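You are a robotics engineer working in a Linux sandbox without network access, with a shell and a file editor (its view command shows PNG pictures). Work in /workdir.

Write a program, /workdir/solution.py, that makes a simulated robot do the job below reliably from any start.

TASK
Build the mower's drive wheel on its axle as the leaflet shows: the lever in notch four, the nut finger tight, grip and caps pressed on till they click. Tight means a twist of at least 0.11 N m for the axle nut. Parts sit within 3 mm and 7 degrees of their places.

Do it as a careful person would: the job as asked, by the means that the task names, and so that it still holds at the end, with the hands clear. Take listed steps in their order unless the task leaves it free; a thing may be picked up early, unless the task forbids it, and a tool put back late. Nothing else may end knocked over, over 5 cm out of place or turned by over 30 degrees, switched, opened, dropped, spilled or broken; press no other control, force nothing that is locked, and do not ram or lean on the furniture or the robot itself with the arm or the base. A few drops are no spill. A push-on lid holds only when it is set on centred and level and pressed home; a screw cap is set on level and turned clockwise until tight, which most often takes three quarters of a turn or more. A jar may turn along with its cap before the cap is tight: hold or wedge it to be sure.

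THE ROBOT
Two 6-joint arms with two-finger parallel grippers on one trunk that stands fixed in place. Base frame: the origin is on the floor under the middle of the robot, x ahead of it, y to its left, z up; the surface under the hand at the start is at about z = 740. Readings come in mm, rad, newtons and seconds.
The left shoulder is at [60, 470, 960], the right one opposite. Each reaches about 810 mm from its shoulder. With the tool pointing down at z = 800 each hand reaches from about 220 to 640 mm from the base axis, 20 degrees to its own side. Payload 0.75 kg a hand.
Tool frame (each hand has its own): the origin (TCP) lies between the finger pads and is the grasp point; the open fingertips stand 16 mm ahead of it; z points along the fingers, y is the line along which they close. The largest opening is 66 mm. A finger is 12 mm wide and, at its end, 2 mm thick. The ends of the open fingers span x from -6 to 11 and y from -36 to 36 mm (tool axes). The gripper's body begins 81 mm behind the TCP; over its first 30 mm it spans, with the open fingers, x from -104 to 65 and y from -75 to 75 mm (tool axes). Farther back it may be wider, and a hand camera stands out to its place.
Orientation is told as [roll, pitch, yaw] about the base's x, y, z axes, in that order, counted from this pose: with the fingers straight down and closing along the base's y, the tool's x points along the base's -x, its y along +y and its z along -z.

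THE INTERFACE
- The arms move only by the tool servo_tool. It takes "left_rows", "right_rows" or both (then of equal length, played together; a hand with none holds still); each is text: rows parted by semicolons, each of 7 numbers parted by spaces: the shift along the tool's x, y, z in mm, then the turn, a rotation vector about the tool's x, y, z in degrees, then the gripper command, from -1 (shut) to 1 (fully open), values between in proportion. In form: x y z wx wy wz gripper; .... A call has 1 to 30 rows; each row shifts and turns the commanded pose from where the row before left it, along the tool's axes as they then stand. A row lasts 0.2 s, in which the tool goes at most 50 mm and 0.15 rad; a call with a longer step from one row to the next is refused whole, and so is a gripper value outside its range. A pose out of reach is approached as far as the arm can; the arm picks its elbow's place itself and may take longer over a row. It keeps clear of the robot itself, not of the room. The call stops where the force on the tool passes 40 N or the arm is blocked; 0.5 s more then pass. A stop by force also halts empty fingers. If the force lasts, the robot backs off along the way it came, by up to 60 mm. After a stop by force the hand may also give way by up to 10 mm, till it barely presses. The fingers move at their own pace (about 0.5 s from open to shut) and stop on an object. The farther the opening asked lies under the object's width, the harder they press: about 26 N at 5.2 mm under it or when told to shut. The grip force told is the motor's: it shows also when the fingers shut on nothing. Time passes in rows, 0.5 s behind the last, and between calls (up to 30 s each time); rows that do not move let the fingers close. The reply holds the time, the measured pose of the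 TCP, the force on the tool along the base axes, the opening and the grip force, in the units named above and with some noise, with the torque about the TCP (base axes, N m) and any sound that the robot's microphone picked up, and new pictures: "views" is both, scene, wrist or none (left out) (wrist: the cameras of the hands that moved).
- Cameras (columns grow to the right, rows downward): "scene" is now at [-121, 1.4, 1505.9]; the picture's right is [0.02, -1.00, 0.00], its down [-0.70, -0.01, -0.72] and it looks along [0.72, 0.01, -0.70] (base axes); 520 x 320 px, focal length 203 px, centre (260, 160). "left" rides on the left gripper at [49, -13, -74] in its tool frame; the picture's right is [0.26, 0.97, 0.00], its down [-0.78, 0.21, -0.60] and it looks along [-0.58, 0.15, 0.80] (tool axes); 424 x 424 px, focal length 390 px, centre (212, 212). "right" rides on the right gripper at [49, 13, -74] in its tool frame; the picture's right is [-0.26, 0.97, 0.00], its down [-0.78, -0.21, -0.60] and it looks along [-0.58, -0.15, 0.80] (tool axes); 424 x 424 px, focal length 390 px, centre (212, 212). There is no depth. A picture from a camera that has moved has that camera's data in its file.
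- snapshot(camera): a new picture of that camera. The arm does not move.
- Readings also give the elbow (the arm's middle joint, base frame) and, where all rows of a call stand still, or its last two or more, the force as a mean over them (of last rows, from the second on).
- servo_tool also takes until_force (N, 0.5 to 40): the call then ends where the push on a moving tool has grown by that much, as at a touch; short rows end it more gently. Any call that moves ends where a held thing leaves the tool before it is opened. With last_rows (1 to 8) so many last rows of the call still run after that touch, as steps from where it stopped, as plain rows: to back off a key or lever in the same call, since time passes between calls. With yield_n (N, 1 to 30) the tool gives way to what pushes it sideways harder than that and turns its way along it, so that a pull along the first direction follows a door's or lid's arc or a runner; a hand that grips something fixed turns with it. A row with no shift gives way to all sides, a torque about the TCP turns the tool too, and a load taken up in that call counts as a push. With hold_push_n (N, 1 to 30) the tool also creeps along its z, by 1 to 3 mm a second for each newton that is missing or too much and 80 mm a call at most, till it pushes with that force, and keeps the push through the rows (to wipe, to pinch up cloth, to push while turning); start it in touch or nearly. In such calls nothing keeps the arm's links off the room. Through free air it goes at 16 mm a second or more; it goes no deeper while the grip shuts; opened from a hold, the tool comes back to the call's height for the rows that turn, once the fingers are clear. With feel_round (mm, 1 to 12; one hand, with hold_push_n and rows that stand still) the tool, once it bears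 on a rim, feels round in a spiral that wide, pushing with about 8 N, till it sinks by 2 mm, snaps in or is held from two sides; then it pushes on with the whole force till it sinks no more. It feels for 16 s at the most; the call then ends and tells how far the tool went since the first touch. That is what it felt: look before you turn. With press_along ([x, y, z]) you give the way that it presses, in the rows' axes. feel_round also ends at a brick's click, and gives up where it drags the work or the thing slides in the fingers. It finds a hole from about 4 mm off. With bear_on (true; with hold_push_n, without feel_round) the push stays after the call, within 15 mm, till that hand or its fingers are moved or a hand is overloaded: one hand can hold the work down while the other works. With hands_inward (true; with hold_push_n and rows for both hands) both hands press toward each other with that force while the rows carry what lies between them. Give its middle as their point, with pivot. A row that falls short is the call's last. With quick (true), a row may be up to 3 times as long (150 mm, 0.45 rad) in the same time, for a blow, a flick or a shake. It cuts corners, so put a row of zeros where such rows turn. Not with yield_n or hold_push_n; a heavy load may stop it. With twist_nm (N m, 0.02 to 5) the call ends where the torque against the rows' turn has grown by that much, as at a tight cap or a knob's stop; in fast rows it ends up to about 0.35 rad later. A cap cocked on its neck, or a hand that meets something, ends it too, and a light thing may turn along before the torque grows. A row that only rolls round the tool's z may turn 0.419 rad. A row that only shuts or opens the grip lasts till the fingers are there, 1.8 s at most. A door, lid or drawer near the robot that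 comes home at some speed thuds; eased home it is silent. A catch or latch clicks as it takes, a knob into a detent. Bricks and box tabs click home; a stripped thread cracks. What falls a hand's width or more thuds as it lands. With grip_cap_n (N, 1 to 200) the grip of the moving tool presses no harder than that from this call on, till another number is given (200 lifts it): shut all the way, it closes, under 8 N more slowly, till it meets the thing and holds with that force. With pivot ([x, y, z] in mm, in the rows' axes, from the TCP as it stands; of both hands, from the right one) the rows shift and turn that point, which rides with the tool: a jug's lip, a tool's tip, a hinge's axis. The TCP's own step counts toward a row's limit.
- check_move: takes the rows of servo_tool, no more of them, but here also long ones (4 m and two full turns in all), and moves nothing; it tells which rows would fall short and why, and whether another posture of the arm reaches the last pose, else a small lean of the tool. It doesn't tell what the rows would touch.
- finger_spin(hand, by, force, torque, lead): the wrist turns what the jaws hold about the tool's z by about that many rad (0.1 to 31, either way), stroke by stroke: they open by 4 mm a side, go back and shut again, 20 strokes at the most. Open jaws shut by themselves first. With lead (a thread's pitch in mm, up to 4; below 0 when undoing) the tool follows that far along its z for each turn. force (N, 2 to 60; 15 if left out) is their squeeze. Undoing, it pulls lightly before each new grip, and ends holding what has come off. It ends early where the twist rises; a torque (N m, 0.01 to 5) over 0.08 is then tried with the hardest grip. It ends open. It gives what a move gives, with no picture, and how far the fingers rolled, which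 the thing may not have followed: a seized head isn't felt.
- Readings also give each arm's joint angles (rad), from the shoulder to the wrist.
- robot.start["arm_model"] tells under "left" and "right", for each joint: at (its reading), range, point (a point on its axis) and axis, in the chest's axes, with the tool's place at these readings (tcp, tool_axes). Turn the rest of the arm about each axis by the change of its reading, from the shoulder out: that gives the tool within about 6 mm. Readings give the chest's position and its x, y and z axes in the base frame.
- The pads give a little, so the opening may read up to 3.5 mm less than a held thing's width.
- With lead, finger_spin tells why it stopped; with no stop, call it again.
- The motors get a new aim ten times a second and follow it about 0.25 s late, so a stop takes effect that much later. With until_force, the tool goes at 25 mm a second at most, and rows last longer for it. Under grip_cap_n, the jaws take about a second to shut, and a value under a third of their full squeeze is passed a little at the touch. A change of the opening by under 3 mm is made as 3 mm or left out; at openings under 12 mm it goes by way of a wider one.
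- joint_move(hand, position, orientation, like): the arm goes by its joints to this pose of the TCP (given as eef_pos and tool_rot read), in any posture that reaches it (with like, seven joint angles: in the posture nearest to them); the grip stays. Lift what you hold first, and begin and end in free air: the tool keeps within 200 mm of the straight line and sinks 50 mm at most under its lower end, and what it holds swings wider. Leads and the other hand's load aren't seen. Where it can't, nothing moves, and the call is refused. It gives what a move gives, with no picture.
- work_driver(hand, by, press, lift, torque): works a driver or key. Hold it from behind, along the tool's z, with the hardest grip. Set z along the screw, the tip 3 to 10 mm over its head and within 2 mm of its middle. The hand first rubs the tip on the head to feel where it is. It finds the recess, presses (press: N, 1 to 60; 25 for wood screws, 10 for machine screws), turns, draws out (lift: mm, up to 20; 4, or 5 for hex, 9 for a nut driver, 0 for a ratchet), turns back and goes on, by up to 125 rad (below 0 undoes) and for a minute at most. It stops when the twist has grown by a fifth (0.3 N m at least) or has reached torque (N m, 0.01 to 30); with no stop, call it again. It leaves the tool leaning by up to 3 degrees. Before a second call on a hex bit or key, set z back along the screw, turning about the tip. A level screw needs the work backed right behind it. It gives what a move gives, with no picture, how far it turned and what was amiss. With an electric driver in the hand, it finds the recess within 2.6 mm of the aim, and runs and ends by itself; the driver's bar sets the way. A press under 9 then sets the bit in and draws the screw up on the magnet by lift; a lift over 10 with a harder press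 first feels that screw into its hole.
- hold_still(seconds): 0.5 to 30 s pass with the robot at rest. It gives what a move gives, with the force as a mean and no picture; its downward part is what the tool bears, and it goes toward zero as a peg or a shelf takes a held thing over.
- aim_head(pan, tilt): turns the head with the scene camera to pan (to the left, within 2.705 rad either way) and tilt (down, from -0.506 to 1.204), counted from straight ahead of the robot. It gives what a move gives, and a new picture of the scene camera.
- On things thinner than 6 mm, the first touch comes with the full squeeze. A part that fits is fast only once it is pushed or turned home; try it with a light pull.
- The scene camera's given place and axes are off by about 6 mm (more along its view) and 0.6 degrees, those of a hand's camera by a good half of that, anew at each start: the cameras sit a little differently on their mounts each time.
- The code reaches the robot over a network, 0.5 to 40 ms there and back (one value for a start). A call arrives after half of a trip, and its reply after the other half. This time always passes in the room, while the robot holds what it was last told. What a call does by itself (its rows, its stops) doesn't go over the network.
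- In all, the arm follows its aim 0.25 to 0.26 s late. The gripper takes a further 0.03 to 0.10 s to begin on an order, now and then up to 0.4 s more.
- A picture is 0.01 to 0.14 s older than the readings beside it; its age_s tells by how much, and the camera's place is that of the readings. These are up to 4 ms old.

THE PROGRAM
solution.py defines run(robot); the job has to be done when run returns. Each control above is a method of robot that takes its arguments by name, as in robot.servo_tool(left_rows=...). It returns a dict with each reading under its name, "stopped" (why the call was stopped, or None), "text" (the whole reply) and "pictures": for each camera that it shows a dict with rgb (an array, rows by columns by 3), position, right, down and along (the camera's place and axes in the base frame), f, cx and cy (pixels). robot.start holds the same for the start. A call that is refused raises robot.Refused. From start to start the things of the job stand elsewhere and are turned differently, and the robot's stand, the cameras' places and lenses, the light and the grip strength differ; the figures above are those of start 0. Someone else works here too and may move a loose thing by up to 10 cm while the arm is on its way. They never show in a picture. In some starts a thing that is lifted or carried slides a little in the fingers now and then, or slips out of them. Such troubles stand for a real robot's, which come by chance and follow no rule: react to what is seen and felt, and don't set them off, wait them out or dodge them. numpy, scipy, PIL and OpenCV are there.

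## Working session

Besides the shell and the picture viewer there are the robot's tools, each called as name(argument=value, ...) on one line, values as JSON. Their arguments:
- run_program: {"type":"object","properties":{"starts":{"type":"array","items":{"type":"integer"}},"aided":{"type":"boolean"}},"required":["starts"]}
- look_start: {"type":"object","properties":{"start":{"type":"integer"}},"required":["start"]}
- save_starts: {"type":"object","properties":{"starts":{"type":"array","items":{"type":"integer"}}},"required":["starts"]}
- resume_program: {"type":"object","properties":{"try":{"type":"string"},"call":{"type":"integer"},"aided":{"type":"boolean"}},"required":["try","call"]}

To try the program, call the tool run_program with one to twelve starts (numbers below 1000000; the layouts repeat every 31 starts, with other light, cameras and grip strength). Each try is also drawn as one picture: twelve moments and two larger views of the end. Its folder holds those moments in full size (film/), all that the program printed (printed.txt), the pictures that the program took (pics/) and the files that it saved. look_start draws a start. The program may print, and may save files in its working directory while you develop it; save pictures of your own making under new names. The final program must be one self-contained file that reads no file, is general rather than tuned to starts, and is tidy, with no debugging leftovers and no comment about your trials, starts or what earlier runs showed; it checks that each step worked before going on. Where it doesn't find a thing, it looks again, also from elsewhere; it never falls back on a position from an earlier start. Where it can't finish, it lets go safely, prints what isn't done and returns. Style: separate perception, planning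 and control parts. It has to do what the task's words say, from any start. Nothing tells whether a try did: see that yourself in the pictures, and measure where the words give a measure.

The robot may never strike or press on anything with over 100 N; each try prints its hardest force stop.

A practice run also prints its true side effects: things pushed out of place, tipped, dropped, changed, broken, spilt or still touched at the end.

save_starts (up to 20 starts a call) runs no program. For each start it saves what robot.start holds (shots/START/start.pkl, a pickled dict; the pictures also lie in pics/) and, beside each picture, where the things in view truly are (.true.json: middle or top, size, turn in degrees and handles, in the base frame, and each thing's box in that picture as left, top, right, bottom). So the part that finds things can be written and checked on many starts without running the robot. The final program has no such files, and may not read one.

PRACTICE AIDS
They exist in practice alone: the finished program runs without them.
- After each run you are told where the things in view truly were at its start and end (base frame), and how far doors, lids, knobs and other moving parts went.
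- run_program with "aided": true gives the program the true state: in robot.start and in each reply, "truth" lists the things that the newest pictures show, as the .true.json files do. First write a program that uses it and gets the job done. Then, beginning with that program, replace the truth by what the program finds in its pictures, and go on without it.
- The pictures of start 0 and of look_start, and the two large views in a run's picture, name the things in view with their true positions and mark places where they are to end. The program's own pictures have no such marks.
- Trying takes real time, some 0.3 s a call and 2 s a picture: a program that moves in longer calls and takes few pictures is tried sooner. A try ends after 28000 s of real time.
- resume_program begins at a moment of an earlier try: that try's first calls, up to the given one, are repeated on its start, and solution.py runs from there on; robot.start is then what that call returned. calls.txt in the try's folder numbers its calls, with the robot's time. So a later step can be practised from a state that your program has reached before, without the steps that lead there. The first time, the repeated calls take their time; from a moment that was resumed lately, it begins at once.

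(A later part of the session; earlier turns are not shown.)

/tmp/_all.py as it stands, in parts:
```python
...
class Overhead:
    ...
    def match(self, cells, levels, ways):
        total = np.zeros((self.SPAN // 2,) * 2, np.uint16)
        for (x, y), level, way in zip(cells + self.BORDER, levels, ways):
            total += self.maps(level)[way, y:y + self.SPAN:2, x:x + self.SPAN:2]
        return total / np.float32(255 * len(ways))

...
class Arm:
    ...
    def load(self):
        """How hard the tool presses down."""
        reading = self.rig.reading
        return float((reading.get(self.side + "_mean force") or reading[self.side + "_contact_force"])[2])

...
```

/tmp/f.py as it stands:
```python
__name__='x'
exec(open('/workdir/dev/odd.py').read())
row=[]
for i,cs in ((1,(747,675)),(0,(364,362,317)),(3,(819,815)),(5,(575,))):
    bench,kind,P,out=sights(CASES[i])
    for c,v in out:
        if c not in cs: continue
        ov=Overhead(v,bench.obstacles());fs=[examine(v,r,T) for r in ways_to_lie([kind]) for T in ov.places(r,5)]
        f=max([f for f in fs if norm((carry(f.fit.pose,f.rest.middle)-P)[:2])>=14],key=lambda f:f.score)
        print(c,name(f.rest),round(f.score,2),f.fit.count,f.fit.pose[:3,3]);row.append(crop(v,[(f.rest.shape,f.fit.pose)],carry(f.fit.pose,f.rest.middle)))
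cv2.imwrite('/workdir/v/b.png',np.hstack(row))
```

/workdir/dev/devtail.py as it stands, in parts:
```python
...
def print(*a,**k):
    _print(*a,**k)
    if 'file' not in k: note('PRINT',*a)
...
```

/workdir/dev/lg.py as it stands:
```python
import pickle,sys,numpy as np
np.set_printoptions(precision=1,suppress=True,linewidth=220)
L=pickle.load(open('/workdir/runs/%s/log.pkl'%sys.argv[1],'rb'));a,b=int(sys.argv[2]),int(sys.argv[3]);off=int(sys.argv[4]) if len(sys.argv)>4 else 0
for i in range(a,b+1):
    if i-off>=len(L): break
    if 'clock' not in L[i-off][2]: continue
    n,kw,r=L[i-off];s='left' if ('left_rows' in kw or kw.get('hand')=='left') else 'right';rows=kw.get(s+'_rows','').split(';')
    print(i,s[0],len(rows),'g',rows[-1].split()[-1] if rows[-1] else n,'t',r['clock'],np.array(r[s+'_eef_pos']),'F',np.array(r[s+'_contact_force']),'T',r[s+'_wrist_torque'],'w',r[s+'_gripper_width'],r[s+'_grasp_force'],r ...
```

```bash
cd /workdir && awk '$1>=556 && $1<=584' runs/041_start157/notes.txt | cut -c1-170 | head -50; python3 dev/lg.py 041_start157 556 582 | cut -c1-200
```

```text
 556   held 0.68 461 37.4 [-0.5 -0.7  0.5  0.2  0.6  0.2]
 558     aim  [ 0.1 -0.1  0.3]
 560   held 0.67 461 37.4 [ 0.1 -0.1 -0.   0.1  0.1  0.1]
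 560   fixture 0.0 0 [0. 0. 0. 0. 0. 0.]
 565     line up [  89.9 -167.6] 0.0 0.0
 566     line up [ 103.7 -185. ] 0.0 -21.877068259061616
 567     line up [  89.9 -168.2] 0.0 105.9608790126033
 568     line up [  54.5 -141.4] 0.0 125.42122256028438
 569     line up [  38.7 -131.7] 0.0 147.08091350561983
 570     line up [  36.2 -129.2] 0.0 156.67658757104562
 574   dipped 95 264.9 [-48.7 142.2 234.6 -16.2 -25.1 -12.6] [-5.5  4.6 -5.9] 37.4 1080.3
 575       true 208.0 tilt 30 yaw 156.0
 581   slid 111.2 [-92.3 161.4  80.9  -0.1  -1.   -0.9] [ 1.3 -0.8 -2.3] 37.4 1116.9
 582       true 109.0 tilt 1 yaw 167.0
 584   held 0.69 431 37.4 [ 0.3  0.2  0.4 -0.2  0.7 -0.1]
556 l 8 g -1.0000 t 1023.6 [448.3 219.2 827.2] F [ 3.3 -2.1 -6.4] T [0.02, -0.14, 0.01] w 37.4 33.7 [0.408, 0.991, 0.0, 0.916, 0.405, 1.854, 0.52]
557 l 15 g -1.0000 t 1027.2 [447.5 222.  915.7] F [-0.3 -0.4 -5.4] T [-0.03, -0.16, 0.01] w 37.4 32.5 [0.408, 0.887, 0.0, 0.82, 0.431, 2.053, 0.597]
558 l 1 g joint_move t 1028.0 [447.6 221.9 916. ] F [ 0.5 -0.8 -5.3] T [0.0, -0.19, 0.02] w 37.4 33.1 [0.408, 0.887, 0.0, 0.82, 0.431, 2.053, 0.597]
559 l 30 g -1.0000 t 1029.7 [445.8 224.4 964.5] F [ 0.5 -0.2 -5.4] T [-0.05, -0.16, 0.02] w 37.4 33.1 [0.407, 0.866, 0.0, 0.7, 0.464, 2.192, 0.654]
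560 l 2 g -1.0000 t 1030.7 [445.9 224.4 965. ] F [ 0.7 -0.8 -6. ] T [-0.03, -0.13, 0.05] w 37.4 33.1 [0.407, 0.864, 0.0, 0.7, 0.464, 2.192, 0.654]
561 l 30 g -1.0000 t 1031.5 [445.8 224.3 965.7] F [ 1.6 -0.8 -6. ] T [-0.02, -0.12, 0.05] w 37.4 33.1 [0.407, 0.864, 0.0, 0.7, 0.464, 2.192, 0.654]
562 l 30 g -1.0000 t 1038.0 [408.  153.2 936.1] F [ 7.7 -5.  -3.8] T [0.09, 0.03, -0.03] w 37.4 33.3 [0.553, 0.846, 0.0, 0.819, 0.499, 2.014, 0.74]
563 l 26 g -1.0000 t 1043.7 [376.7 105.5 921. ] F [ 4.5 -2.5 -2.9] T [0.07, 0.04, -0.07] w 37.4 33.0 [0.656, 0.84, 0.0, 0.871, 0.529, 1.901, 0.812]
564 l 30 g -1.0000 t 1050.2 [388.7 121.3 943.1] F [ 0.1  1.  -2.5] T [0.09, 0.02, -0.04] w 37.4 32.7 [0.623, 0.803, 0.0, 0.857, 0.511, 1.936, 0.782]
565 l 22 g -1.0000 t 1055.2 [374.6 103.6 927.1] F [ 1.2 -1.2 -2.7] T [0.09, 0.01, -0.07] w 37.4 33.2 [0.663, 0.817, 0.0, 0.887, 0.524, 1.887, 0.799]
566 l 4 g -1.0000 t 1056.5 [349.8 122.7 903.7] F [ 5.2 -5.2 -5.4] T [0.01, 0.08, -0.05] w 37.4 33.2 [0.698, 0.651, 0.0, 1.225, 0.412, 1.653, 0.613]
567 l 13 g -1.0000 t 1059.6 [ 349.8  119.9 1028.7] F [ 1.  -0.6 -6.5] T [-0.09, -0.11, 0.03] w 37.4 32.6 [0.695, 0.408, 0.0, 1.175, 0.435, 1.693, 0.621]
568 l 3 g -1.0000 t 1060.7 [ 379.   100.1 1047.3] F [-6.1  4.5 -7.4] T [-0.05, -0.07, 0.03] w 37.4 33.0 [0.689, 0.534, 0.0, 0.902, 0.438, 1.792, 0.641]
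569 l 3 g -1.0000 t 1061.8 [ 386.7   98.2 1067.8] F [-5.3  4.9 -7.4] T [-0.06, -0.04, 0.02] w 37.4 32.8 [0.684, 0.557, 0.0, 0.792, 0.438, 1.84, 0.628]
570 l 3 g -1.0000 t 1063.0 [ 385.2   99.5 1076.8] F [-3.1  3.6 -6.1] T [0.09, 0.15, -0.08] w 37.4 32.8 [0.688, 0.546, 0.0, 0.775, 0.433, 1.855, 0.604]
571 l 3 g -1.0000 t 1064.1 [ 385.4  102.4 1086.2] F [-3.9  2.5 -6.5] T [0.1, 0.06, -0.05] w 37.4 32.5 [0.686, 0.538, 0.0, 0.754, 0.426, 1.869, 0.583]
572 l 30 g -1.0000 t 1070.6 [ 361.1  122.4 1191.6] F [ 1.5  0.  -2. ] T [0.11, 0.1, -0.05] w 37.4 33.3 [0.677, 0.384, 0.0, 0.642, 0.454, 1.923, 0.604]
573 l 30 g -1.0000 t 1077.2 [ 384.2  101.7 1098.7] F [-1.5  1.6 -3.6] T [0.01, 0.01, -0.02] w 37.4 33.4 [0.686, 0.513, 0.0, 0.754, 0.426, 1.855, 0.585]
574 l 13 g -1.0000 t 1080.3 [ 389.5   97.9 1062.2] F [-5.5  4.6 -5.9] T [-0.07, -0.01, 0.04] w 37.4 32.9 [0.688, 0.569, 0.0, 0.784, 0.419, 1.841, 0.572]
576 l 30 g -1.0000 t 1086.9 [ 401.5  136.4 1066.9] F [-5.8  4.2 -7.2] T [-0.06, -0.05, 0.03] w 37.4 32.6 [0.611, 0.564, 0.0, 0.782, 0.426, 1.937, 0.557]
577 l 30 g -1.0000 t 1093.4 [ 400.6  121.4 1029.1] F [ 0.6 -0.4 -1.8] T [0.05, 0.08, -0.04] w 37.4 33.1 [0.632, 0.634, 0.0, 0.801, 0.438, 1.906, 0.618]
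578 l 30 g -1.0000 t 1100.0 [394.5 112.2 990. ] F [ 0.3  0.5 -2.7] T [0.04, -0.01, -0.02] w 37.4 33.0 [0.644, 0.698, 0.0, 0.84, 0.463, 1.885, 0.67]
579 l 30 g -1.0000 t 1106.5 [386.8 104.8 958. ] F [-2.5  2.8 -3.4] T [-0.01, -0.08, 0.01] w 37.4 33.2 [0.66, 0.757, 0.0, 0.857, 0.483, 1.874, 0.728]
580 l 30 g -1.0000 t 1113.0 [375.5 102.6 930.9] F [-1.6  2.  -2.2] T [0.07, 0.01, -0.04] w 37.4 33.4 [0.668, 0.813, 0.0, 0.873, 0.513, 1.892, 0.775]
581 l 17 g -1.0000 t 1116.9 [369.5 100.  915.3] F [ 1.3 -0.8 -2.3] T [0.07, 0.01, -0.07] w 37.4 33.4 [0.674, 0.845, 0.0, 0.887, 0.532, 1.887, 0.808]
```

```bash
cd /workdir && python3 - <<'E'
import pickle,glob,re,collections
L=pickle.load(open('runs/041_start157/log.pkl','rb'))
for n in (559,561): print(n,L[n][2]['stopped'],L[n][2]['text'][:900],'\n',[k for k in L[n][2]])
print([ (j['range']) for j in L[0][2]['arm_model']['left']['joints']] if 'joints' in L[0][2]['arm_model']['left'] else L[0][2]['arm_model']['left'].keys())
C=collections.defaultdict(list)
for f in sorted(glob.glob('runs/0[34]*/log.pkl')+glob.glob('runs/029*/log.pkl')):
    try: L=pickle.load(open(f,'rb'))
    except Exception: continue
    for n,(name,kw,r) in enumerate(L[1:],1):
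        for l in r['text'].split('\n'):
            k=re.sub(r'-?[\d.]+','#',l)[:110]
            if not re.match(r'(clock|left_|right_|chest|head|picture)',k): C[k].append(f.split('/')[1]+':%d'%n)
for k,v in sorted(C.items(),key=lambda kv:-len(kv[1]))[:30]: print(len(v),k,v[:3])
E
```

```text
559 None clock: 1029.7
left_eef_pos: [445.8, 224.4, 964.5]
left_tool_rot: [-0.056, 0.75, 0.073]
left_contact_force: [0.5, -0.2, -5.4]
left_wrist_torque: [-0.05, -0.16, 0.02]
left_gripper_width: 37.4
left_grasp_force: 33.1
left_joint angles: [0.407, 0.866, 0.0, 0.7, 0.464, 2.192, 0.654]
left_elbow: [305.1, 364.0, 1109.2]
left hand out of reach, approached as far as the arm can: row 6 (row 6: joint 5 at its end (1 is at the shoulder); short by 16.0 mm and 0.052 rad)
right_eef_pos: [248.0, -476.9, 968.2]
right_tool_rot: [-0.035, 0.03, -0.059]
right_contact_force: [0.5, -0.1, 0.2]
right_wrist_torque: [0.02, -0.02, 0.01]
right_gripper_width: 65.9
right_grasp_force: 0.0
right_joint angles: [0.0, -0.508, 0.0, 2.36, -0.035, 1.321, 0.068]
right_elbow: [-34.0, -470.0, 1251.1]
left joints allow a turn about the tool's z of: [3.665, -2.269]
chest position: [0.1, -0.1, 959.8]
chest axes: [[1.0, 0.0, -0.0001], 
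 ['stopped', 'text', 'clock', 'left_eef_pos', 'left_tool_rot', 'left_contact_force', 'left_wrist_torque', 'left_gripper_width', 'left_grasp_force', 'left_joint angles', 'left_elbow', 'left hand out of reach, approached as far as the arm can', 'right_eef_pos', 'right_tool_rot', 'right_contact_force', 'right_wrist_torque', 'right_gripper_width', 'right_grasp_force', 'right_joint angles', 'right_elbow', "left joints allow a turn about the tool's z of", 'chest position', 'chest axes', 'head pan, tilt', 'stops so far', 'truth']
561 None clock: 1031.5
left_eef_pos: [445.8, 224.3, 965.7]
left_tool_rot: [-0.058, 0.749, 0.071]
left_contact_force: [1.6, -0.8, -6.0]
left_wrist_torque: [-0.02, -0.12, 0.05]
left_gripper_width: 37.4
left_grasp_force: 33.1
left_joint angles: [0.407, 0.864, 0.0, 0.7, 0.464, 2.192, 0.654]
left_elbow: [305.1, 364.0, 1110.1]
left hand out of reach, approached as far as the arm can: row 1 (row 1: joint 5 at its end (1 is at the shoulder); short by 24.0 mm and 0.14 rad)
right_eef_pos: [248.0, -476.9, 968.2]
right_tool_rot: [-0.035, 0.028, -0.059]
right_contact_force: [0.2, 0.1, -0.7]
right_wrist_torque: [-0.05, 0.01, -0.01]
right_gripper_width: 65.9
right_grasp_force: 0.2
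right_joint angles: [0.0, -0.508, 0.0, 2.361, -0.035, 1.321, 0.068]
right_elbow: [-34.0, -470.0, 1251.1]
left joints allow a turn about the tool's z of: [3.665, -2.269]
chest position: [0.1, -0.1, 959.8]
chest axes: [[1.0, 0.0, -0.000 
 ['stopped', 'text', 'clock', 'left_eef_pos', 'left_tool_rot', 'left_contact_force', 'left_wrist_torque', 'left_gripper_width', 'left_grasp_force', 'left_joint angles', 'left_elbow', 'left hand out of reach, approached as far as the arm can', 'right_eef_pos', 'right_tool_rot', 'right_contact_force', 'right_wrist_torque', 'right_gripper_width', 'right_grasp_force', 'right_joint angles', 'right_elbow', "left joints allow a turn about the tool's z of", 'chest position', 'chest axes', 'head pan, tilt', 'stops so far', 'truth']
dict_keys(['at', 'range', 'point', 'axis', 'slides', 'tcp', 'tool_axes'])
38691 right joints allow a turn about the tool's z of: [#, #] ['029_start13:6', '029_start13:28', '029_start13:30']
28841 stops so far: #, the hardest at # N ['029_start13:227', '029_start13:228', '029_start13:229']
13059 left joints allow a turn about the tool's z of: [#, #] ['029_start13:3', '029_start13:9', '029_start13:11']
4428 taken ['029_start13:147', '029_start13:152', '029_start13:155']
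185 heard: snap ['029_start13:337', '029_start15:272', '029_start15:509']
142 stopped in row # (right hand): the torque grew by the amount asked; the commanded pose is now the measured one ['029_start15:807', '029_start16:801', '029_start16:813']
137 the right tool went since the first touch: [#, #, #] ['029_start16:204', '029_start18:377', '029_start2:253']
73 stopped in row # (right hand): the force on the tool passed its limit at # N (the readings are from after the  ['029_start13:227', '029_start2:569', '029_start2:574']
38 stopped in row # (right hand): it sank and bears again, or is held from two sides; the commanded pose is now t ['029_start16:204', '029_start18:377', '029_start2:253']
16 the left tool went since the first touch: [#, #, #] ['029_start16:302', '029_start32:685', '029_start36:725']
12 stopped in row # (left hand): the held thing left the tool; the commanded pose is now the measured one ['029_start2:138', '031_start45:535', '032_start50:865']
12 stopped in row # (left hand): the force on the tool passed its limit at # N (the readings are from after the s ['029_start31:361', '029_start31:652', '029_start32:158']
12 stopped in row # (right hand): the held thing left the tool; the commanded pose is now the measured one ['029_start31:838', '031_start40:175', '031_start43:73']
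10 stopped in row # (left hand): it sank and bears again, or is held from two sides; the commanded pose is now th ['029_start16:302', '029_start8:613', '032_start62:732']
5 stopped in row # (left hand): the arm was blocked; the commanded pose is now the measured one ['029_start41:511', '029_start41:518', '029_start41:525']
5 stopped in row # (left hand): the torque grew by the amount asked; the commanded pose is now the measured one ['031_start48:1028', '039_start110:1023', '039_start110:1114']
4 heard: thud ['029_start2:138', '031_start43:73', '032_start43:393']
4 left hand out of reach, approached as far as the arm can: row # (row #: joint # at its end (# is at the should ['041_start157:559', '041_start157:561', '041_start157:609']
2 right hand out of reach, approached as far as the arm can: row # (row #: joint # at its end (# is at the shoul ['041_start175:129', '041_start175:138']
```

```bash
cd /workdir && ls && wc -l src/*.py && cat final.sh && cat mk.sh && cat dev/opt.py && ls runs | tail -30
```

```text
__pycache__
dev
final.sh
grid.py
mk.sh
nt
nut
nuts
pics
runs
sheet.py
shots
solution.py
src
src_022
src_023
src_029
src_031
src_032
st
start0
up.py
v
   122 src/00_head.py
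    53 src/05_kin.py
   162 src/10_solids.py
    52 src/12_bulk.py
   247 src/14_things.py
   195 src/20_fit.py
   120 src/25_calib.py
   330 src/30_find.py
   176 src/35_bench.py
   130 src/40_plan.py
   369 src/45_grasp.py
   233 src/50_arm.py
   167 src/60_scout.py
   721 src/70_job.py
  3077 total
#!/bin/bash
# builds the tidy program into $1 (default solution.py)
cd /workdir; out=${1:-solution.py}
cat src/*.py | grep -v '  #D$' | sed -E 's/^( *)#F /\1/' | python3 -c "
import sys,re
s=sys.stdin.read()
s=re.sub(r'\n{4,}','\n\n\n',s)
s=re.sub(r'\n\n\n( +)',r'\n\n\1',s)
s=re.sub(r'\n+(# =====)',r'\n\n\n\1',s)
s=re.sub(r'([^\n])\n(class |def |@)(?<!@cache\ndef )',lambda m:m.group(0) if m.group(1) in ')es' and False else m.group(0),s)
open('$out','w').write(s.rstrip()+'\n')"
python3 -m py_compile $out && wc -l $out && grep -nE '\b(note|show|truth|peek|keep|checkpoint|resumed)\(|LAST|MOVES|PUSHES|_N\[|#D|#F' $out | grep -v 'self.note(\|def note(' | head
#!/bin/bash
cd /workdir; cat src/*.py > solution.py; for f in "$@"; do cat dev/$f.py >> solution.py; done; python3 -m py_compile solution.py
PEEK=True
039_start93
039_start94
039_start95
039_start96
039_start97
039_start99
040_start124
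040_start129
040_start131
040_start132
040_start133
040_start135
040_start136
040_start138
040_start139
040_start140
040_start142
040_start144
041_start156
041_start157
041_start158
041_start159
041_start161
041_start162
041_start165
041_start168
041_start171
041_start172
041_start174
041_start175
```

```bash
cd /workdir && cat src/50_arm.py
```

```text
# ====================================================================== control: the arms

class Trouble(Exception):
    """A step did not work out; the message says what was seen or felt."""


def read_pose(reading, side):
    roll, pitch, yaw = reading[side + "_tool_rot"]
    return pose(reading[side + "_eef_pos"], turn_z(yaw) @ turn_y(pitch) @ turn_x(roll) @ turn_y(math.pi))


class Arm:
    """One arm. Poses are true ones: the readings corrected by the gauge.

    The joints sag and stop short of their aim, so each aim is led by a margin, which is refined as the arm moves.
    They are also soft, so a force is made by aiming beyond where they stand.
    """

    # Per joint: a fixed share, and a share for each mm by which the hand's weight hangs out from the joint.
    SAG = np.array([[0, -2, 6.5, 0, 0, 0], [0, 0.054, 0, 0.052, 0.063, 0]]) / 1000
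    SLACK = np.array([[2.6, 5.9, 7.5, 2.3, 3.4, 3.5], [0, 0.028, 0, 0.03, 0.009, 0]]) / 1000
    STIFFNESS = np.array([140, 245, 340, 72, 180, 50]) * 1000.0

    def __init__(self, rig, side):
        self.rig, self.side = rig, side
        start = rig.reading
        self.linkage = Linkage(start["arm_model"][side], np.array(start["chest position"]))
        self.aim = read_pose(start, side)
        self.gauge = Gauge(self.linkage, self.aim, start["pictures"][side])
        self.learnt = np.zeros((2, 6))
        self.way = np.zeros(6)
        self.opening, self.stop = OPENING, None

    @property
    def read_joints(self):
        return self.linkage.joints(read_pose(self.rig.reading, self.side))

    @property
    def joints(self):
        return self.read_joints + self.gauge.trim

    @property
    def tool(self):
        return self.linkage.tool(self.joints)

    @property
    def width(self):
        return float(self.rig.reading[self.side + "_gripper_width"])

    @property
    def load(self):
        """How hard the tool presses down."""
        reading = self.rig.reading
        return float((reading.get(self.side + "_mean force") or reading[self.side + "_contact_force"])[2])

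    def view(self):
        """What the hand's camera shows now."""
        if self.side not in self.rig.reading.get("pictures", {}):
            self.play([], 1, picture=True)
        return HandView(self.rig.reading["pictures"][self.side], self.gauge, self.read_joints, self.width)

    def margins(self, q, way):
        """How far the aim has to lead each joint that goes down (-1), up (1) or is to bear no force (0)."""
        overhang = -self.linkage.rates(q, carry(self.linkage.tool(q), (0, 0, -110)))[2]
        slack = self.SLACK[0] + self.SLACK[1] * abs(overhang) + (self.learnt[1] - self.learnt[0]) / 2
        return self.learnt.mean(0) - self.SAG[0] - self.SAG[1] * overhang + way * slack

    def state_aim(self):
        """Tells the robot the aim outright; left to rows alone, its own idea of the aim drifts away."""
        R = self.aim[:3, :3] @ turn_y(math.pi)
        angles = [math.atan2(R[2, 1], R[2, 2]), -math.asin(R[2, 0]), math.atan2(R[1, 0], R[0, 0])]
        before, n = self.tool, _N[0]  #D
        with suppress(self.rig.robot.Refused):
            self.rig.call("joint_move", hand=self.side, position=self.aim[:3, 3].tolist(), orientation=angles,
                          like=list(self.rig.reading[self.side + "_joint angles"]))
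        note("    aim", "REFUSED" if n == _N[0] else "", offset(self.tool, before)[:3])  #D

    def sync(self):
        """Aims the arm at where it stands; needed wherever the rows sent so far don't tell its aim."""
        self.aim = self.linkage.tool(self.read_joints + self.margins(self.joints, 0))
        self.way = np.zeros(6)
        self.state_aim()

    def send(self, aims, **options):
        rows = []
        for aim in aims:
            step = inverse(self.aim) @ aim
            numbers = np.r_[step[:3, 3], np.degrees(rotvec(step[:3, :3])), 2 * self.opening / OPENING - 1]
            rows.append(" ".join(f"{n:.4f}" for n in numbers))
            self.aim = aim
        self.stop = self.rig.call("servo_tool", **{self.side + "_rows": ";".join(rows)}, **options)["stopped"]
        if self.stop or "feel_round" in options:
            self.sync()
        return not self.stop

    def play(self, aims, rest=0, picture=False, **options):
        """Sends the aims as rows, then `rest` rows that stand still. True unless the robot stopped the move."""
        steps, last = [], self.aim
        for aim in aims:
            step = offset(aim, last)
            count = max(1, math.ceil(max(norm(step[:3]) / 48, norm(step[3:]) / 0.145)))
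            steps += [nudged(last, step * (i + 1) / count) for i in range(count)]
            last = aim
        steps += [last] * rest
        for first in range(0, len(steps), 30):
            views = {"views": "wrist"} if picture and first + 30 >= len(steps) else {}
            if not self.send(steps[first:first + 30], **views, **options):
                return False
        return True

    def follow(self, goals, free=True, picture=False, **options):
        """Takes the joints through the goals. In free air the margins are refined by where they end."""
        start = reached = self.joints
        aims, margin = [], self.linkage.joints(self.aim) - self.read_joints
        for goal in goals:
            moves = abs(goal - reached) > 0.0009
            self.way = np.where(moves, np.sign(goal - reached), self.way)
            reached = np.where(moves, goal, reached)
            margin = np.where(moves | (self.way == 0), self.margins(reached, self.way), margin)
            aims.append(self.linkage.tool(reached - self.gauge.trim + margin))
        if not self.play(aims, 2 if picture else 1, picture, **options):
            return False
        MOVES.append((self.side, self.linkage.joints(self.aim), self.read_joints, self.way.copy(), reached - start, reached - self.joints, free, _N[0]))  #D
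        if free:
            miss = np.clip(reached - self.joints, -0.012, 0.012) * (reached != start)
            self.learnt += miss * np.array([np.where(self.way < 0, 0.35, 0.1), np.where(self.way > 0, 0.35, 0.1)])
            self.learnt = np.clip(self.learnt, -0.02, 0.02)
        return True

    def slide(self, goal, step=12.0, **options):
        return self.follow(straight_line(self.linkage, self.tool, goal, step), **options)

    def dip_to(self, point, height):
        """The shift that a point of the tool would make if the shoulder joint alone took it to that height."""
        place = carry(self.tool, point)
        way = self.linkage.rates(self.joints, place)[:3, 1]
        return way * (height - place[2]) / way[2]

    def line_up(self, point, target, tolerance, turn=None, rounds=6):
        """Brings a point of the tool onto the line along which it will dip to the target.

        This is left to the wrist, whose joints move in the finest steps. `turn` tells how far the tool is
        yet to turn about the vertical.
        """
        height, gain, last = carry(self.tool, point)[2], 1.0, math.inf
        for _ in range(rounds):
            place = carry(self.tool, point)
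            miss = np.r_[target - place - self.dip_to(point, target[2]), 0, 0, turn() if turn else 0]
            note("    line up", miss[:2], miss[5] * 57, place[2] - height)  #D
            if place[2] < height - 2.5:
                self.dip(point, height - 0.5)
                continue
            if norm(miss[:2]) < tolerance and abs(miss[5]) < 0.006:
                break
            gain, last = gain * (0.6 if norm(miss[:2]) > max(last, tolerance) else 1), norm(miss[:2])
            rates = self.linkage.rates(self.joints, place)
            care = weights(0.2, 0.2, 1.5, 0.01, 0.01, 0.002 if turn else 0.01)
            coarse = max(0.0004, 0.0003 * norm(miss) ** 2)
            change = gain * np.linalg.solve(rates.T @ care @ rates + weights(coarse, coarse, coarse, 0.03, 0.03, 0.03),
                                            rates.T @ care @ miss)
            if self.load > 9 or not self.follow([self.joints + change * 0.5, self.joints + change]):
                break

    def dip(self, point, height, **options):
        """Takes a point of the tool to a height by the shoulder joint alone: its way is then exact, however it jerks."""
        place = carry(self.tool, point)
        angle = (height - place[2]) / self.linkage.rates(self.joints, place)[2, 1]
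        shares = eased(abs(height - place[2]), 3.0)
        return self.follow(self.joints + np.outer(shares, (0, angle, 0, 0, 0, 0)), **options)

    def feel(self, width, force=4.0):
        """Sinks straight down till the tool bears, feels round for a way on, and sinks till it bears again."""
        lower = self.linkage.joints(shifted(self.tool, -25 * UP)) - self.gauge.trim
        down = unit(self.linkage.tool(lower)[:3, 3] - self.linkage.tool(self.read_joints)[:3, 3]) @ self.aim[:3, :3]
        self.send([self.aim] * 3, hold_push_n=force, feel_round=width, press_along=down.tolist())

    def push(self, point, force, move=np.zeros(6), rows=5, rest=2):
        """Leans on what a point of the tool touches, with about this force beyond the friction.

        The joints are also urged by `move`; the shoulder, which does most of the work, is urged in any case.
        """
        give = self.linkage.rates(self.joints, carry(self.tool, point))[:3].T @ force / self.STIFFNESS
        way = np.clip(np.where(np.arange(6) == 1, give + move, move) / 0.004, -1, 1)
        goal = self.read_joints + move + give + self.margins(self.joints, way)
        self.way = np.zeros(6)
        return self.play(self.linkage.tool(np.linspace(self.linkage.joints(self.aim), goal, rows + 1)[1:]), rest)

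    def press(self, tool, point, force, done=lambda: False, along=-UP):
        """Presses down harder and harder, keeping to the plumb line through the pose `tool`.

        It ends when `done` says so, or when the tool sinks no more under this force.
        """
        asked, sunk = 0.0, 0.0
        for _ in range(22):
            if done() or (self.load > force - 2.5 or asked > 1.2 * force) and sunk < 0.4:
                break
            asked += np.clip(0.8 * (force - self.load), 0, 6 if sunk < 1.5 else 1)
            before = carry(self.tool, point)[2]
            lower = shifted(tool, (before - np.clip(sunk + 1, 1, 5) - carry(tool, point)[2]) * UP)
            pressed = self.push(point, asked * along, self.linkage.joints(lower, LEAST_BEND) - self.joints, rows=4, rest=3)
            sunk = before - carry(self.tool, point)[2]
            PUSHES.append((self.side, self.linkage.joints(self.aim) - self.read_joints - self.margins(self.joints, 0), self.read_joints, self.rig.reading, asked, pressed))  #D
            note("    press", round(asked), carry(self.tool, point) - np.r_[carry(tool, point)[:2], TABLE], offset(self.tool, tool)[3:] * 57, np.array(self.rig.reading[self.side + "_contact_force"]), self.load, self.rig.clicks)  #D
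            if not pressed:
                break

    def relax(self):
        """Takes all push off the tool, leaving it where it is."""
        for _ in range(2):
            start = self.joints
            self.push((0, 0, 0), np.zeros(3), rows=3, rest=0)
            if abs(self.joints - start).max() < 0.004:
                break

    def set_opening(self, opening):
        self.opening = float(np.clip(opening, 0, OPENING))
        self.play([], 2)


class Rig:
    """The robot with its newest reading."""

    def __init__(self, robot):
        self.robot, self.reading = robot, robot.start
        self.arms = {side: Arm(self, side) for side in HANDS}
        self.clicks = 0

    def call(self, name, **arguments):
        self.reading = getattr(self.robot, name)(**arguments)
        self.clicks += bool(re.search("heard:.*(snap|click)", self.reading["text"]))
        return self.reading
```

```bash
cd /workdir && cat src/40_plan.py && cat src/05_kin.py
```

```text
# ====================================================================== planning: room and reach

LEAST_BEND = 0.2
JOINT_LOW = np.array([-2.1, -1.3, LEAST_BEND + 0.21, -2.4, 0.2, -3.0])
JOINT_HIGH = np.array([2.1, 1.205, 2.85, 2.4, 2.15, 3.0])
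JOINT_RESERVE = np.array([0.1, 0.065, 0.15, 0.2, 0.1, 0.15])
JOINT_ARMS = np.array([600, 600, 500, 330, 330, 300])


def rim_points(x0, x1, y0, y1, z, spacing):
    corners = np.array(oblong(x0, x1, y0, y1), float)
    sides = [np.linspace(a, b, math.ceil(norm(b - a) / spacing), endpoint=False)
             for a, b in zip(corners, np.roll(corners, -1, 0))]
    return np.c_[np.vstack(sides), np.full(sum(map(len, sides)), z)]


def hand_points(*openings):
    """Points on the gripper in the tool's frame, at one opening or more, and the room that each is to keep."""
    table = np.array(FINGER + ((-80, -25, 23.5, 7, 42),))[::-1]
    finger = np.vstack([rim_points(*(np.interp(z, table[:, 0], column) for column in table.T[1:]), z, spacing)
                        for z, spacing in ((16.3, 4), (11, 5), (4, 6), (-5, 8), (-16, 10), (-28, 12), (-40, 12),
                                           (-52, 12), (-66, 14), (-80, 14))])
    finger = np.vstack([finger + (0, opening / 2, 0) for opening in openings])
    body = [rim_points(-35, 35, -75, 75, z, 16) for z in (-81, -120)]
    body += [rim_points(-104, -60, -24, 24, -81, 15), rim_points(-104, -60, -24, 24, -135, 24),
             rim_points(36, 65, -28, 28, -62, 15), rim_points(36, 65, -28, 28, -92, 28),
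             rim_points(-40, 40, -40, 40, -200, 40)]
    points = np.vstack([finger, finger * (1, -1, 1), *body])
    return points, np.interp(-points[:, 2], (-16.3, 0, 40, 80), (0, 1.5, 4, 7))


def finger_points(opening, spare):
    """Points that lie `spare` outside the fingers' ends, and the room that each is to keep."""
    table = np.array(FINGER)[::-1]
    rims = []
    for z in (16.3, 8, -4):
        x0, x1, y0, y1 = (np.interp(z, table[:, 0], column) for column in table.T[1:])
        rims.append(rim_points(x0 - spare, x1 + spare, y0, y1 + spare, z - 0.6 * spare, 5))
    finger = np.vstack(rims) + (0, opening / 2, 0)
    return np.vstack([finger, finger * (1, -1, 1)]), np.zeros(2 * len(finger))


def clearance(poses, points, room, obstacles):
    """For each pose, the least gap of the points to the table and the obstacles, less the room they keep."""
    placed = carry(poses, points)
    least = (placed[..., 2] - TABLE - room).min(-1)
    low, high = placed.reshape(-1, 3).min(0) - 30, placed.reshape(-1, 3).max(0) + 30
    for thing in obstacles:
        if thing.top > low[2] and np.all((thing.at > low[:2] - thing.radius) & (thing.at < high[:2] + thing.radius)):
            least = np.minimum(least, (thing.gaps(placed) - room).min(-1))
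    return least


def in_reach(q, reserve=1.0):
    return ((q > JOINT_LOW + reserve * JOINT_RESERVE) & (q < JOINT_HIGH - reserve * JOINT_RESERVE)).all(-1)


def strain(q):
    """How awkward a posture is: a stretched elbow, a straight wrist, joints near their ends."""
    return (np.maximum(0, 0.9 - q[..., 2]) * 3 + np.maximum(0, 0.6 - q[..., 4]) * 3
            + np.maximum(0, abs(q[..., 5]) - 2.2) + 0.15 * abs(q[..., 3]))


def viewpoints(gauge, target, distances, obstacles):
    """Postures whose camera sees the target between the open fingers, and how far off plumb each looks at it.

    In each of them the fingers also have room to shut.
    """
    turn, lean, distance = grid(np.radians(np.arange(-150, 151, 15)), np.radians(np.arange(-35, 41, 7.5)), distances)
    R = tool_axes(gauge.linkage.bearing(target) + turn, lean)
    eye = gauge.mount[:3, 3]
    sight = unit((0, 0, 8) - eye)
    poses = pose(target - R @ eye - R @ sight * distance[:, None], R)
    q = gauge.linkage.joints(poses)
    good = in_reach(q)
    if good.any():
        good[good] = clearance(poses[good], *hand_points(0, OPENING / 2, OPENING), obstacles) > 12
    return q[good], np.arccos(-(R @ sight)[good, 2]), distance[good]


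def spread_out(postures, first, count):
    """Postures as unlike each other as can be, in an order that keeps the way short."""
    chosen = [first]
    while len(chosen) < count:
        apart = np.linalg.norm((postures[:, None] - np.array(chosen)) * (2, 2, 2, 1, 1.5, 0.7), axis=-1).min(1)
        chosen.append(postures[np.argmax(apart)])
    tour = [chosen.pop(0)]
    while chosen:
        tour.append(chosen.pop(int(np.argmin([abs((q - tour[-1]) * JOINT_ARMS).max() for q in chosen]))))
    return tour


def eased(length, step):
    """Shares of a way, from rest to rest, with no step longer than `step`."""
    count = max(1, math.ceil(length / step))
    speeds = np.minimum(1, (np.minimum(np.arange(count + 2), np.arange(count + 2)[::-1]) + 1) / 2)
    return np.cumsum(speeds) / speeds.sum() if count > 1 else np.array([1.0])


def joint_line(start, goal, step):
    return start + (goal - start) * eased(abs((goal - start) * JOINT_ARMS).max(), step)[:, None]


def straight_line(linkage, start, goal, step):
    change = offset(goal, start)
    shares = eased(max(norm(change[:3]), norm(change[3:]) * 200), step)
    return linkage.joints(np.array([nudged(start, change * share) for share in shares]), LEAST_BEND)


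def route(linkage, start, goal, points, room, obstacles, step=40.0):
    """Joint angles from one posture to another: straight up as far as needed, across, and straight down."""
    ends = linkage.tool(np.array([start, goal]))
    needed = np.clip(clearance(ends, points, room, obstacles).min() - 2, 3, 14)
    far = norm(ends[1, :2, 3] - ends[0, :2, 3]) > 120
    least = np.maximum(0, TABLE + 58 - carry(ends, points)[..., 2].min(1)) * far
    for height in (0, *(TABLE + np.arange(50, 330, 25))):
        rises = np.maximum(least, height - ends[:, 2, 3])
        if height and np.all(rises == least):
            continue
        over = shifted(ends, rises[:, None] * UP)
        across = linkage.joints(over, LEAST_BEND)
        if clearance(linkage.tool(joint_line(*across, 12)), points, room, obstacles).min() > needed:
            break
    legs = [straight_line(linkage, ends[0], over[0], step * 0.6)] if rises[0] > 1 else []
    legs.append(joint_line(*across, step))
    if rises[1] > 1:
        legs.append(straight_line(linkage, over[1], ends[1], step * 0.6))
    return np.vstack(legs)


def tool_axes(yaw, lean=0.0):
    """Fingers down, closing level; `lean` swings the fingertips toward the heading `yaw`."""
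    return turn_z(yaw) @ turn_y(math.pi - lean)


class Linkage:
    """Kinematics of one arm: yaw, two pitch joints and a roll-pitch-roll wrist. Zero points straight up."""

    def __init__(self, model, chest):
        point, at = np.array(model["point"], float), model["at"]
        self.shoulder = np.round(point[1] + chest)
        upper = point[3] - point[1]
        self.upper, self.fore = norm(upper), norm(point[5] - point[3])
        self.hand = norm(np.array(model["tcp"]) - point[5])
        self.crank = math.atan2(upper[:2] @ unit((point[5] - point[1])[:2]), upper[2]) - at[1]

    def chain(self, q):
        """The tool's pose, and a point on each joint's axis with that axis."""
        q = np.moveaxis(q, -1, 0)
        base = turn_z(q[0])
        fore = base @ turn_y(q[1] + q[2])
        rolled = fore @ turn_z(q[3])
        R = rolled @ turn_y(q[4]) @ turn_z(q[5])
        elbow = self.shoulder + (base @ turn_y(q[1] + self.crank))[..., 2] * self.upper
        wrist = elbow + fore[..., 2] * self.fore
        points = self.shoulder, self.shoulder, elbow, wrist, wrist, wrist
        axes = UP, base[..., 1], base[..., 1], fore[..., 2], rolled[..., 1], R[..., 2]
        return pose(wrist + R[..., 2] * self.hand, R), points, axes

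    def tool(self, q):
        return self.chain(q)[0]

    def rates(self, q, point=None):
        """How a point that rides with the tool shifts and turns with each joint."""
        T, points, axes = self.chain(q)
        point = T[:3, 3] if point is None else point
        return np.vstack([np.cross(axes, point - np.array(points)).T, np.transpose(axes)])

    def joints(self, T, least_bend=0.0):
        """The joint angles for tool poses; beyond reach, those of the arm with the least bend of its elbow."""
        x, y, z = np.moveaxis(T[..., :3, 3] - T[..., :3, 2] * self.hand - self.shoulder, -1, 0)
        out, yaw = np.hypot(x, y), np.arctan2(y, x)
        cosine = (out * out + z * z - self.upper ** 2 - self.fore ** 2) / (2 * self.upper * self.fore)
        bend = np.arccos(np.clip(cosine, -1, math.cos(least_bend)))
        raised = np.arctan2(out, z) - np.arctan2(self.fore * np.sin(bend), self.upper + self.fore * np.cos(bend))
        M = turn_y(-raised - bend) @ turn_z(-yaw) @ T[..., :3, :3]
        return np.stack([yaw, raised - self.crank, bend + self.crank, np.arctan2(M[..., 1, 2], M[..., 0, 2]),
                         np.arccos(np.clip(M[..., 2, 2], -1, 1)), np.arctan2(M[..., 2, 1], -M[..., 2, 0])], -1)

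    def bearing(self, point):
        return math.atan2(point[1] - self.shoulder[1], point[0] - self.shoulder[0])
```

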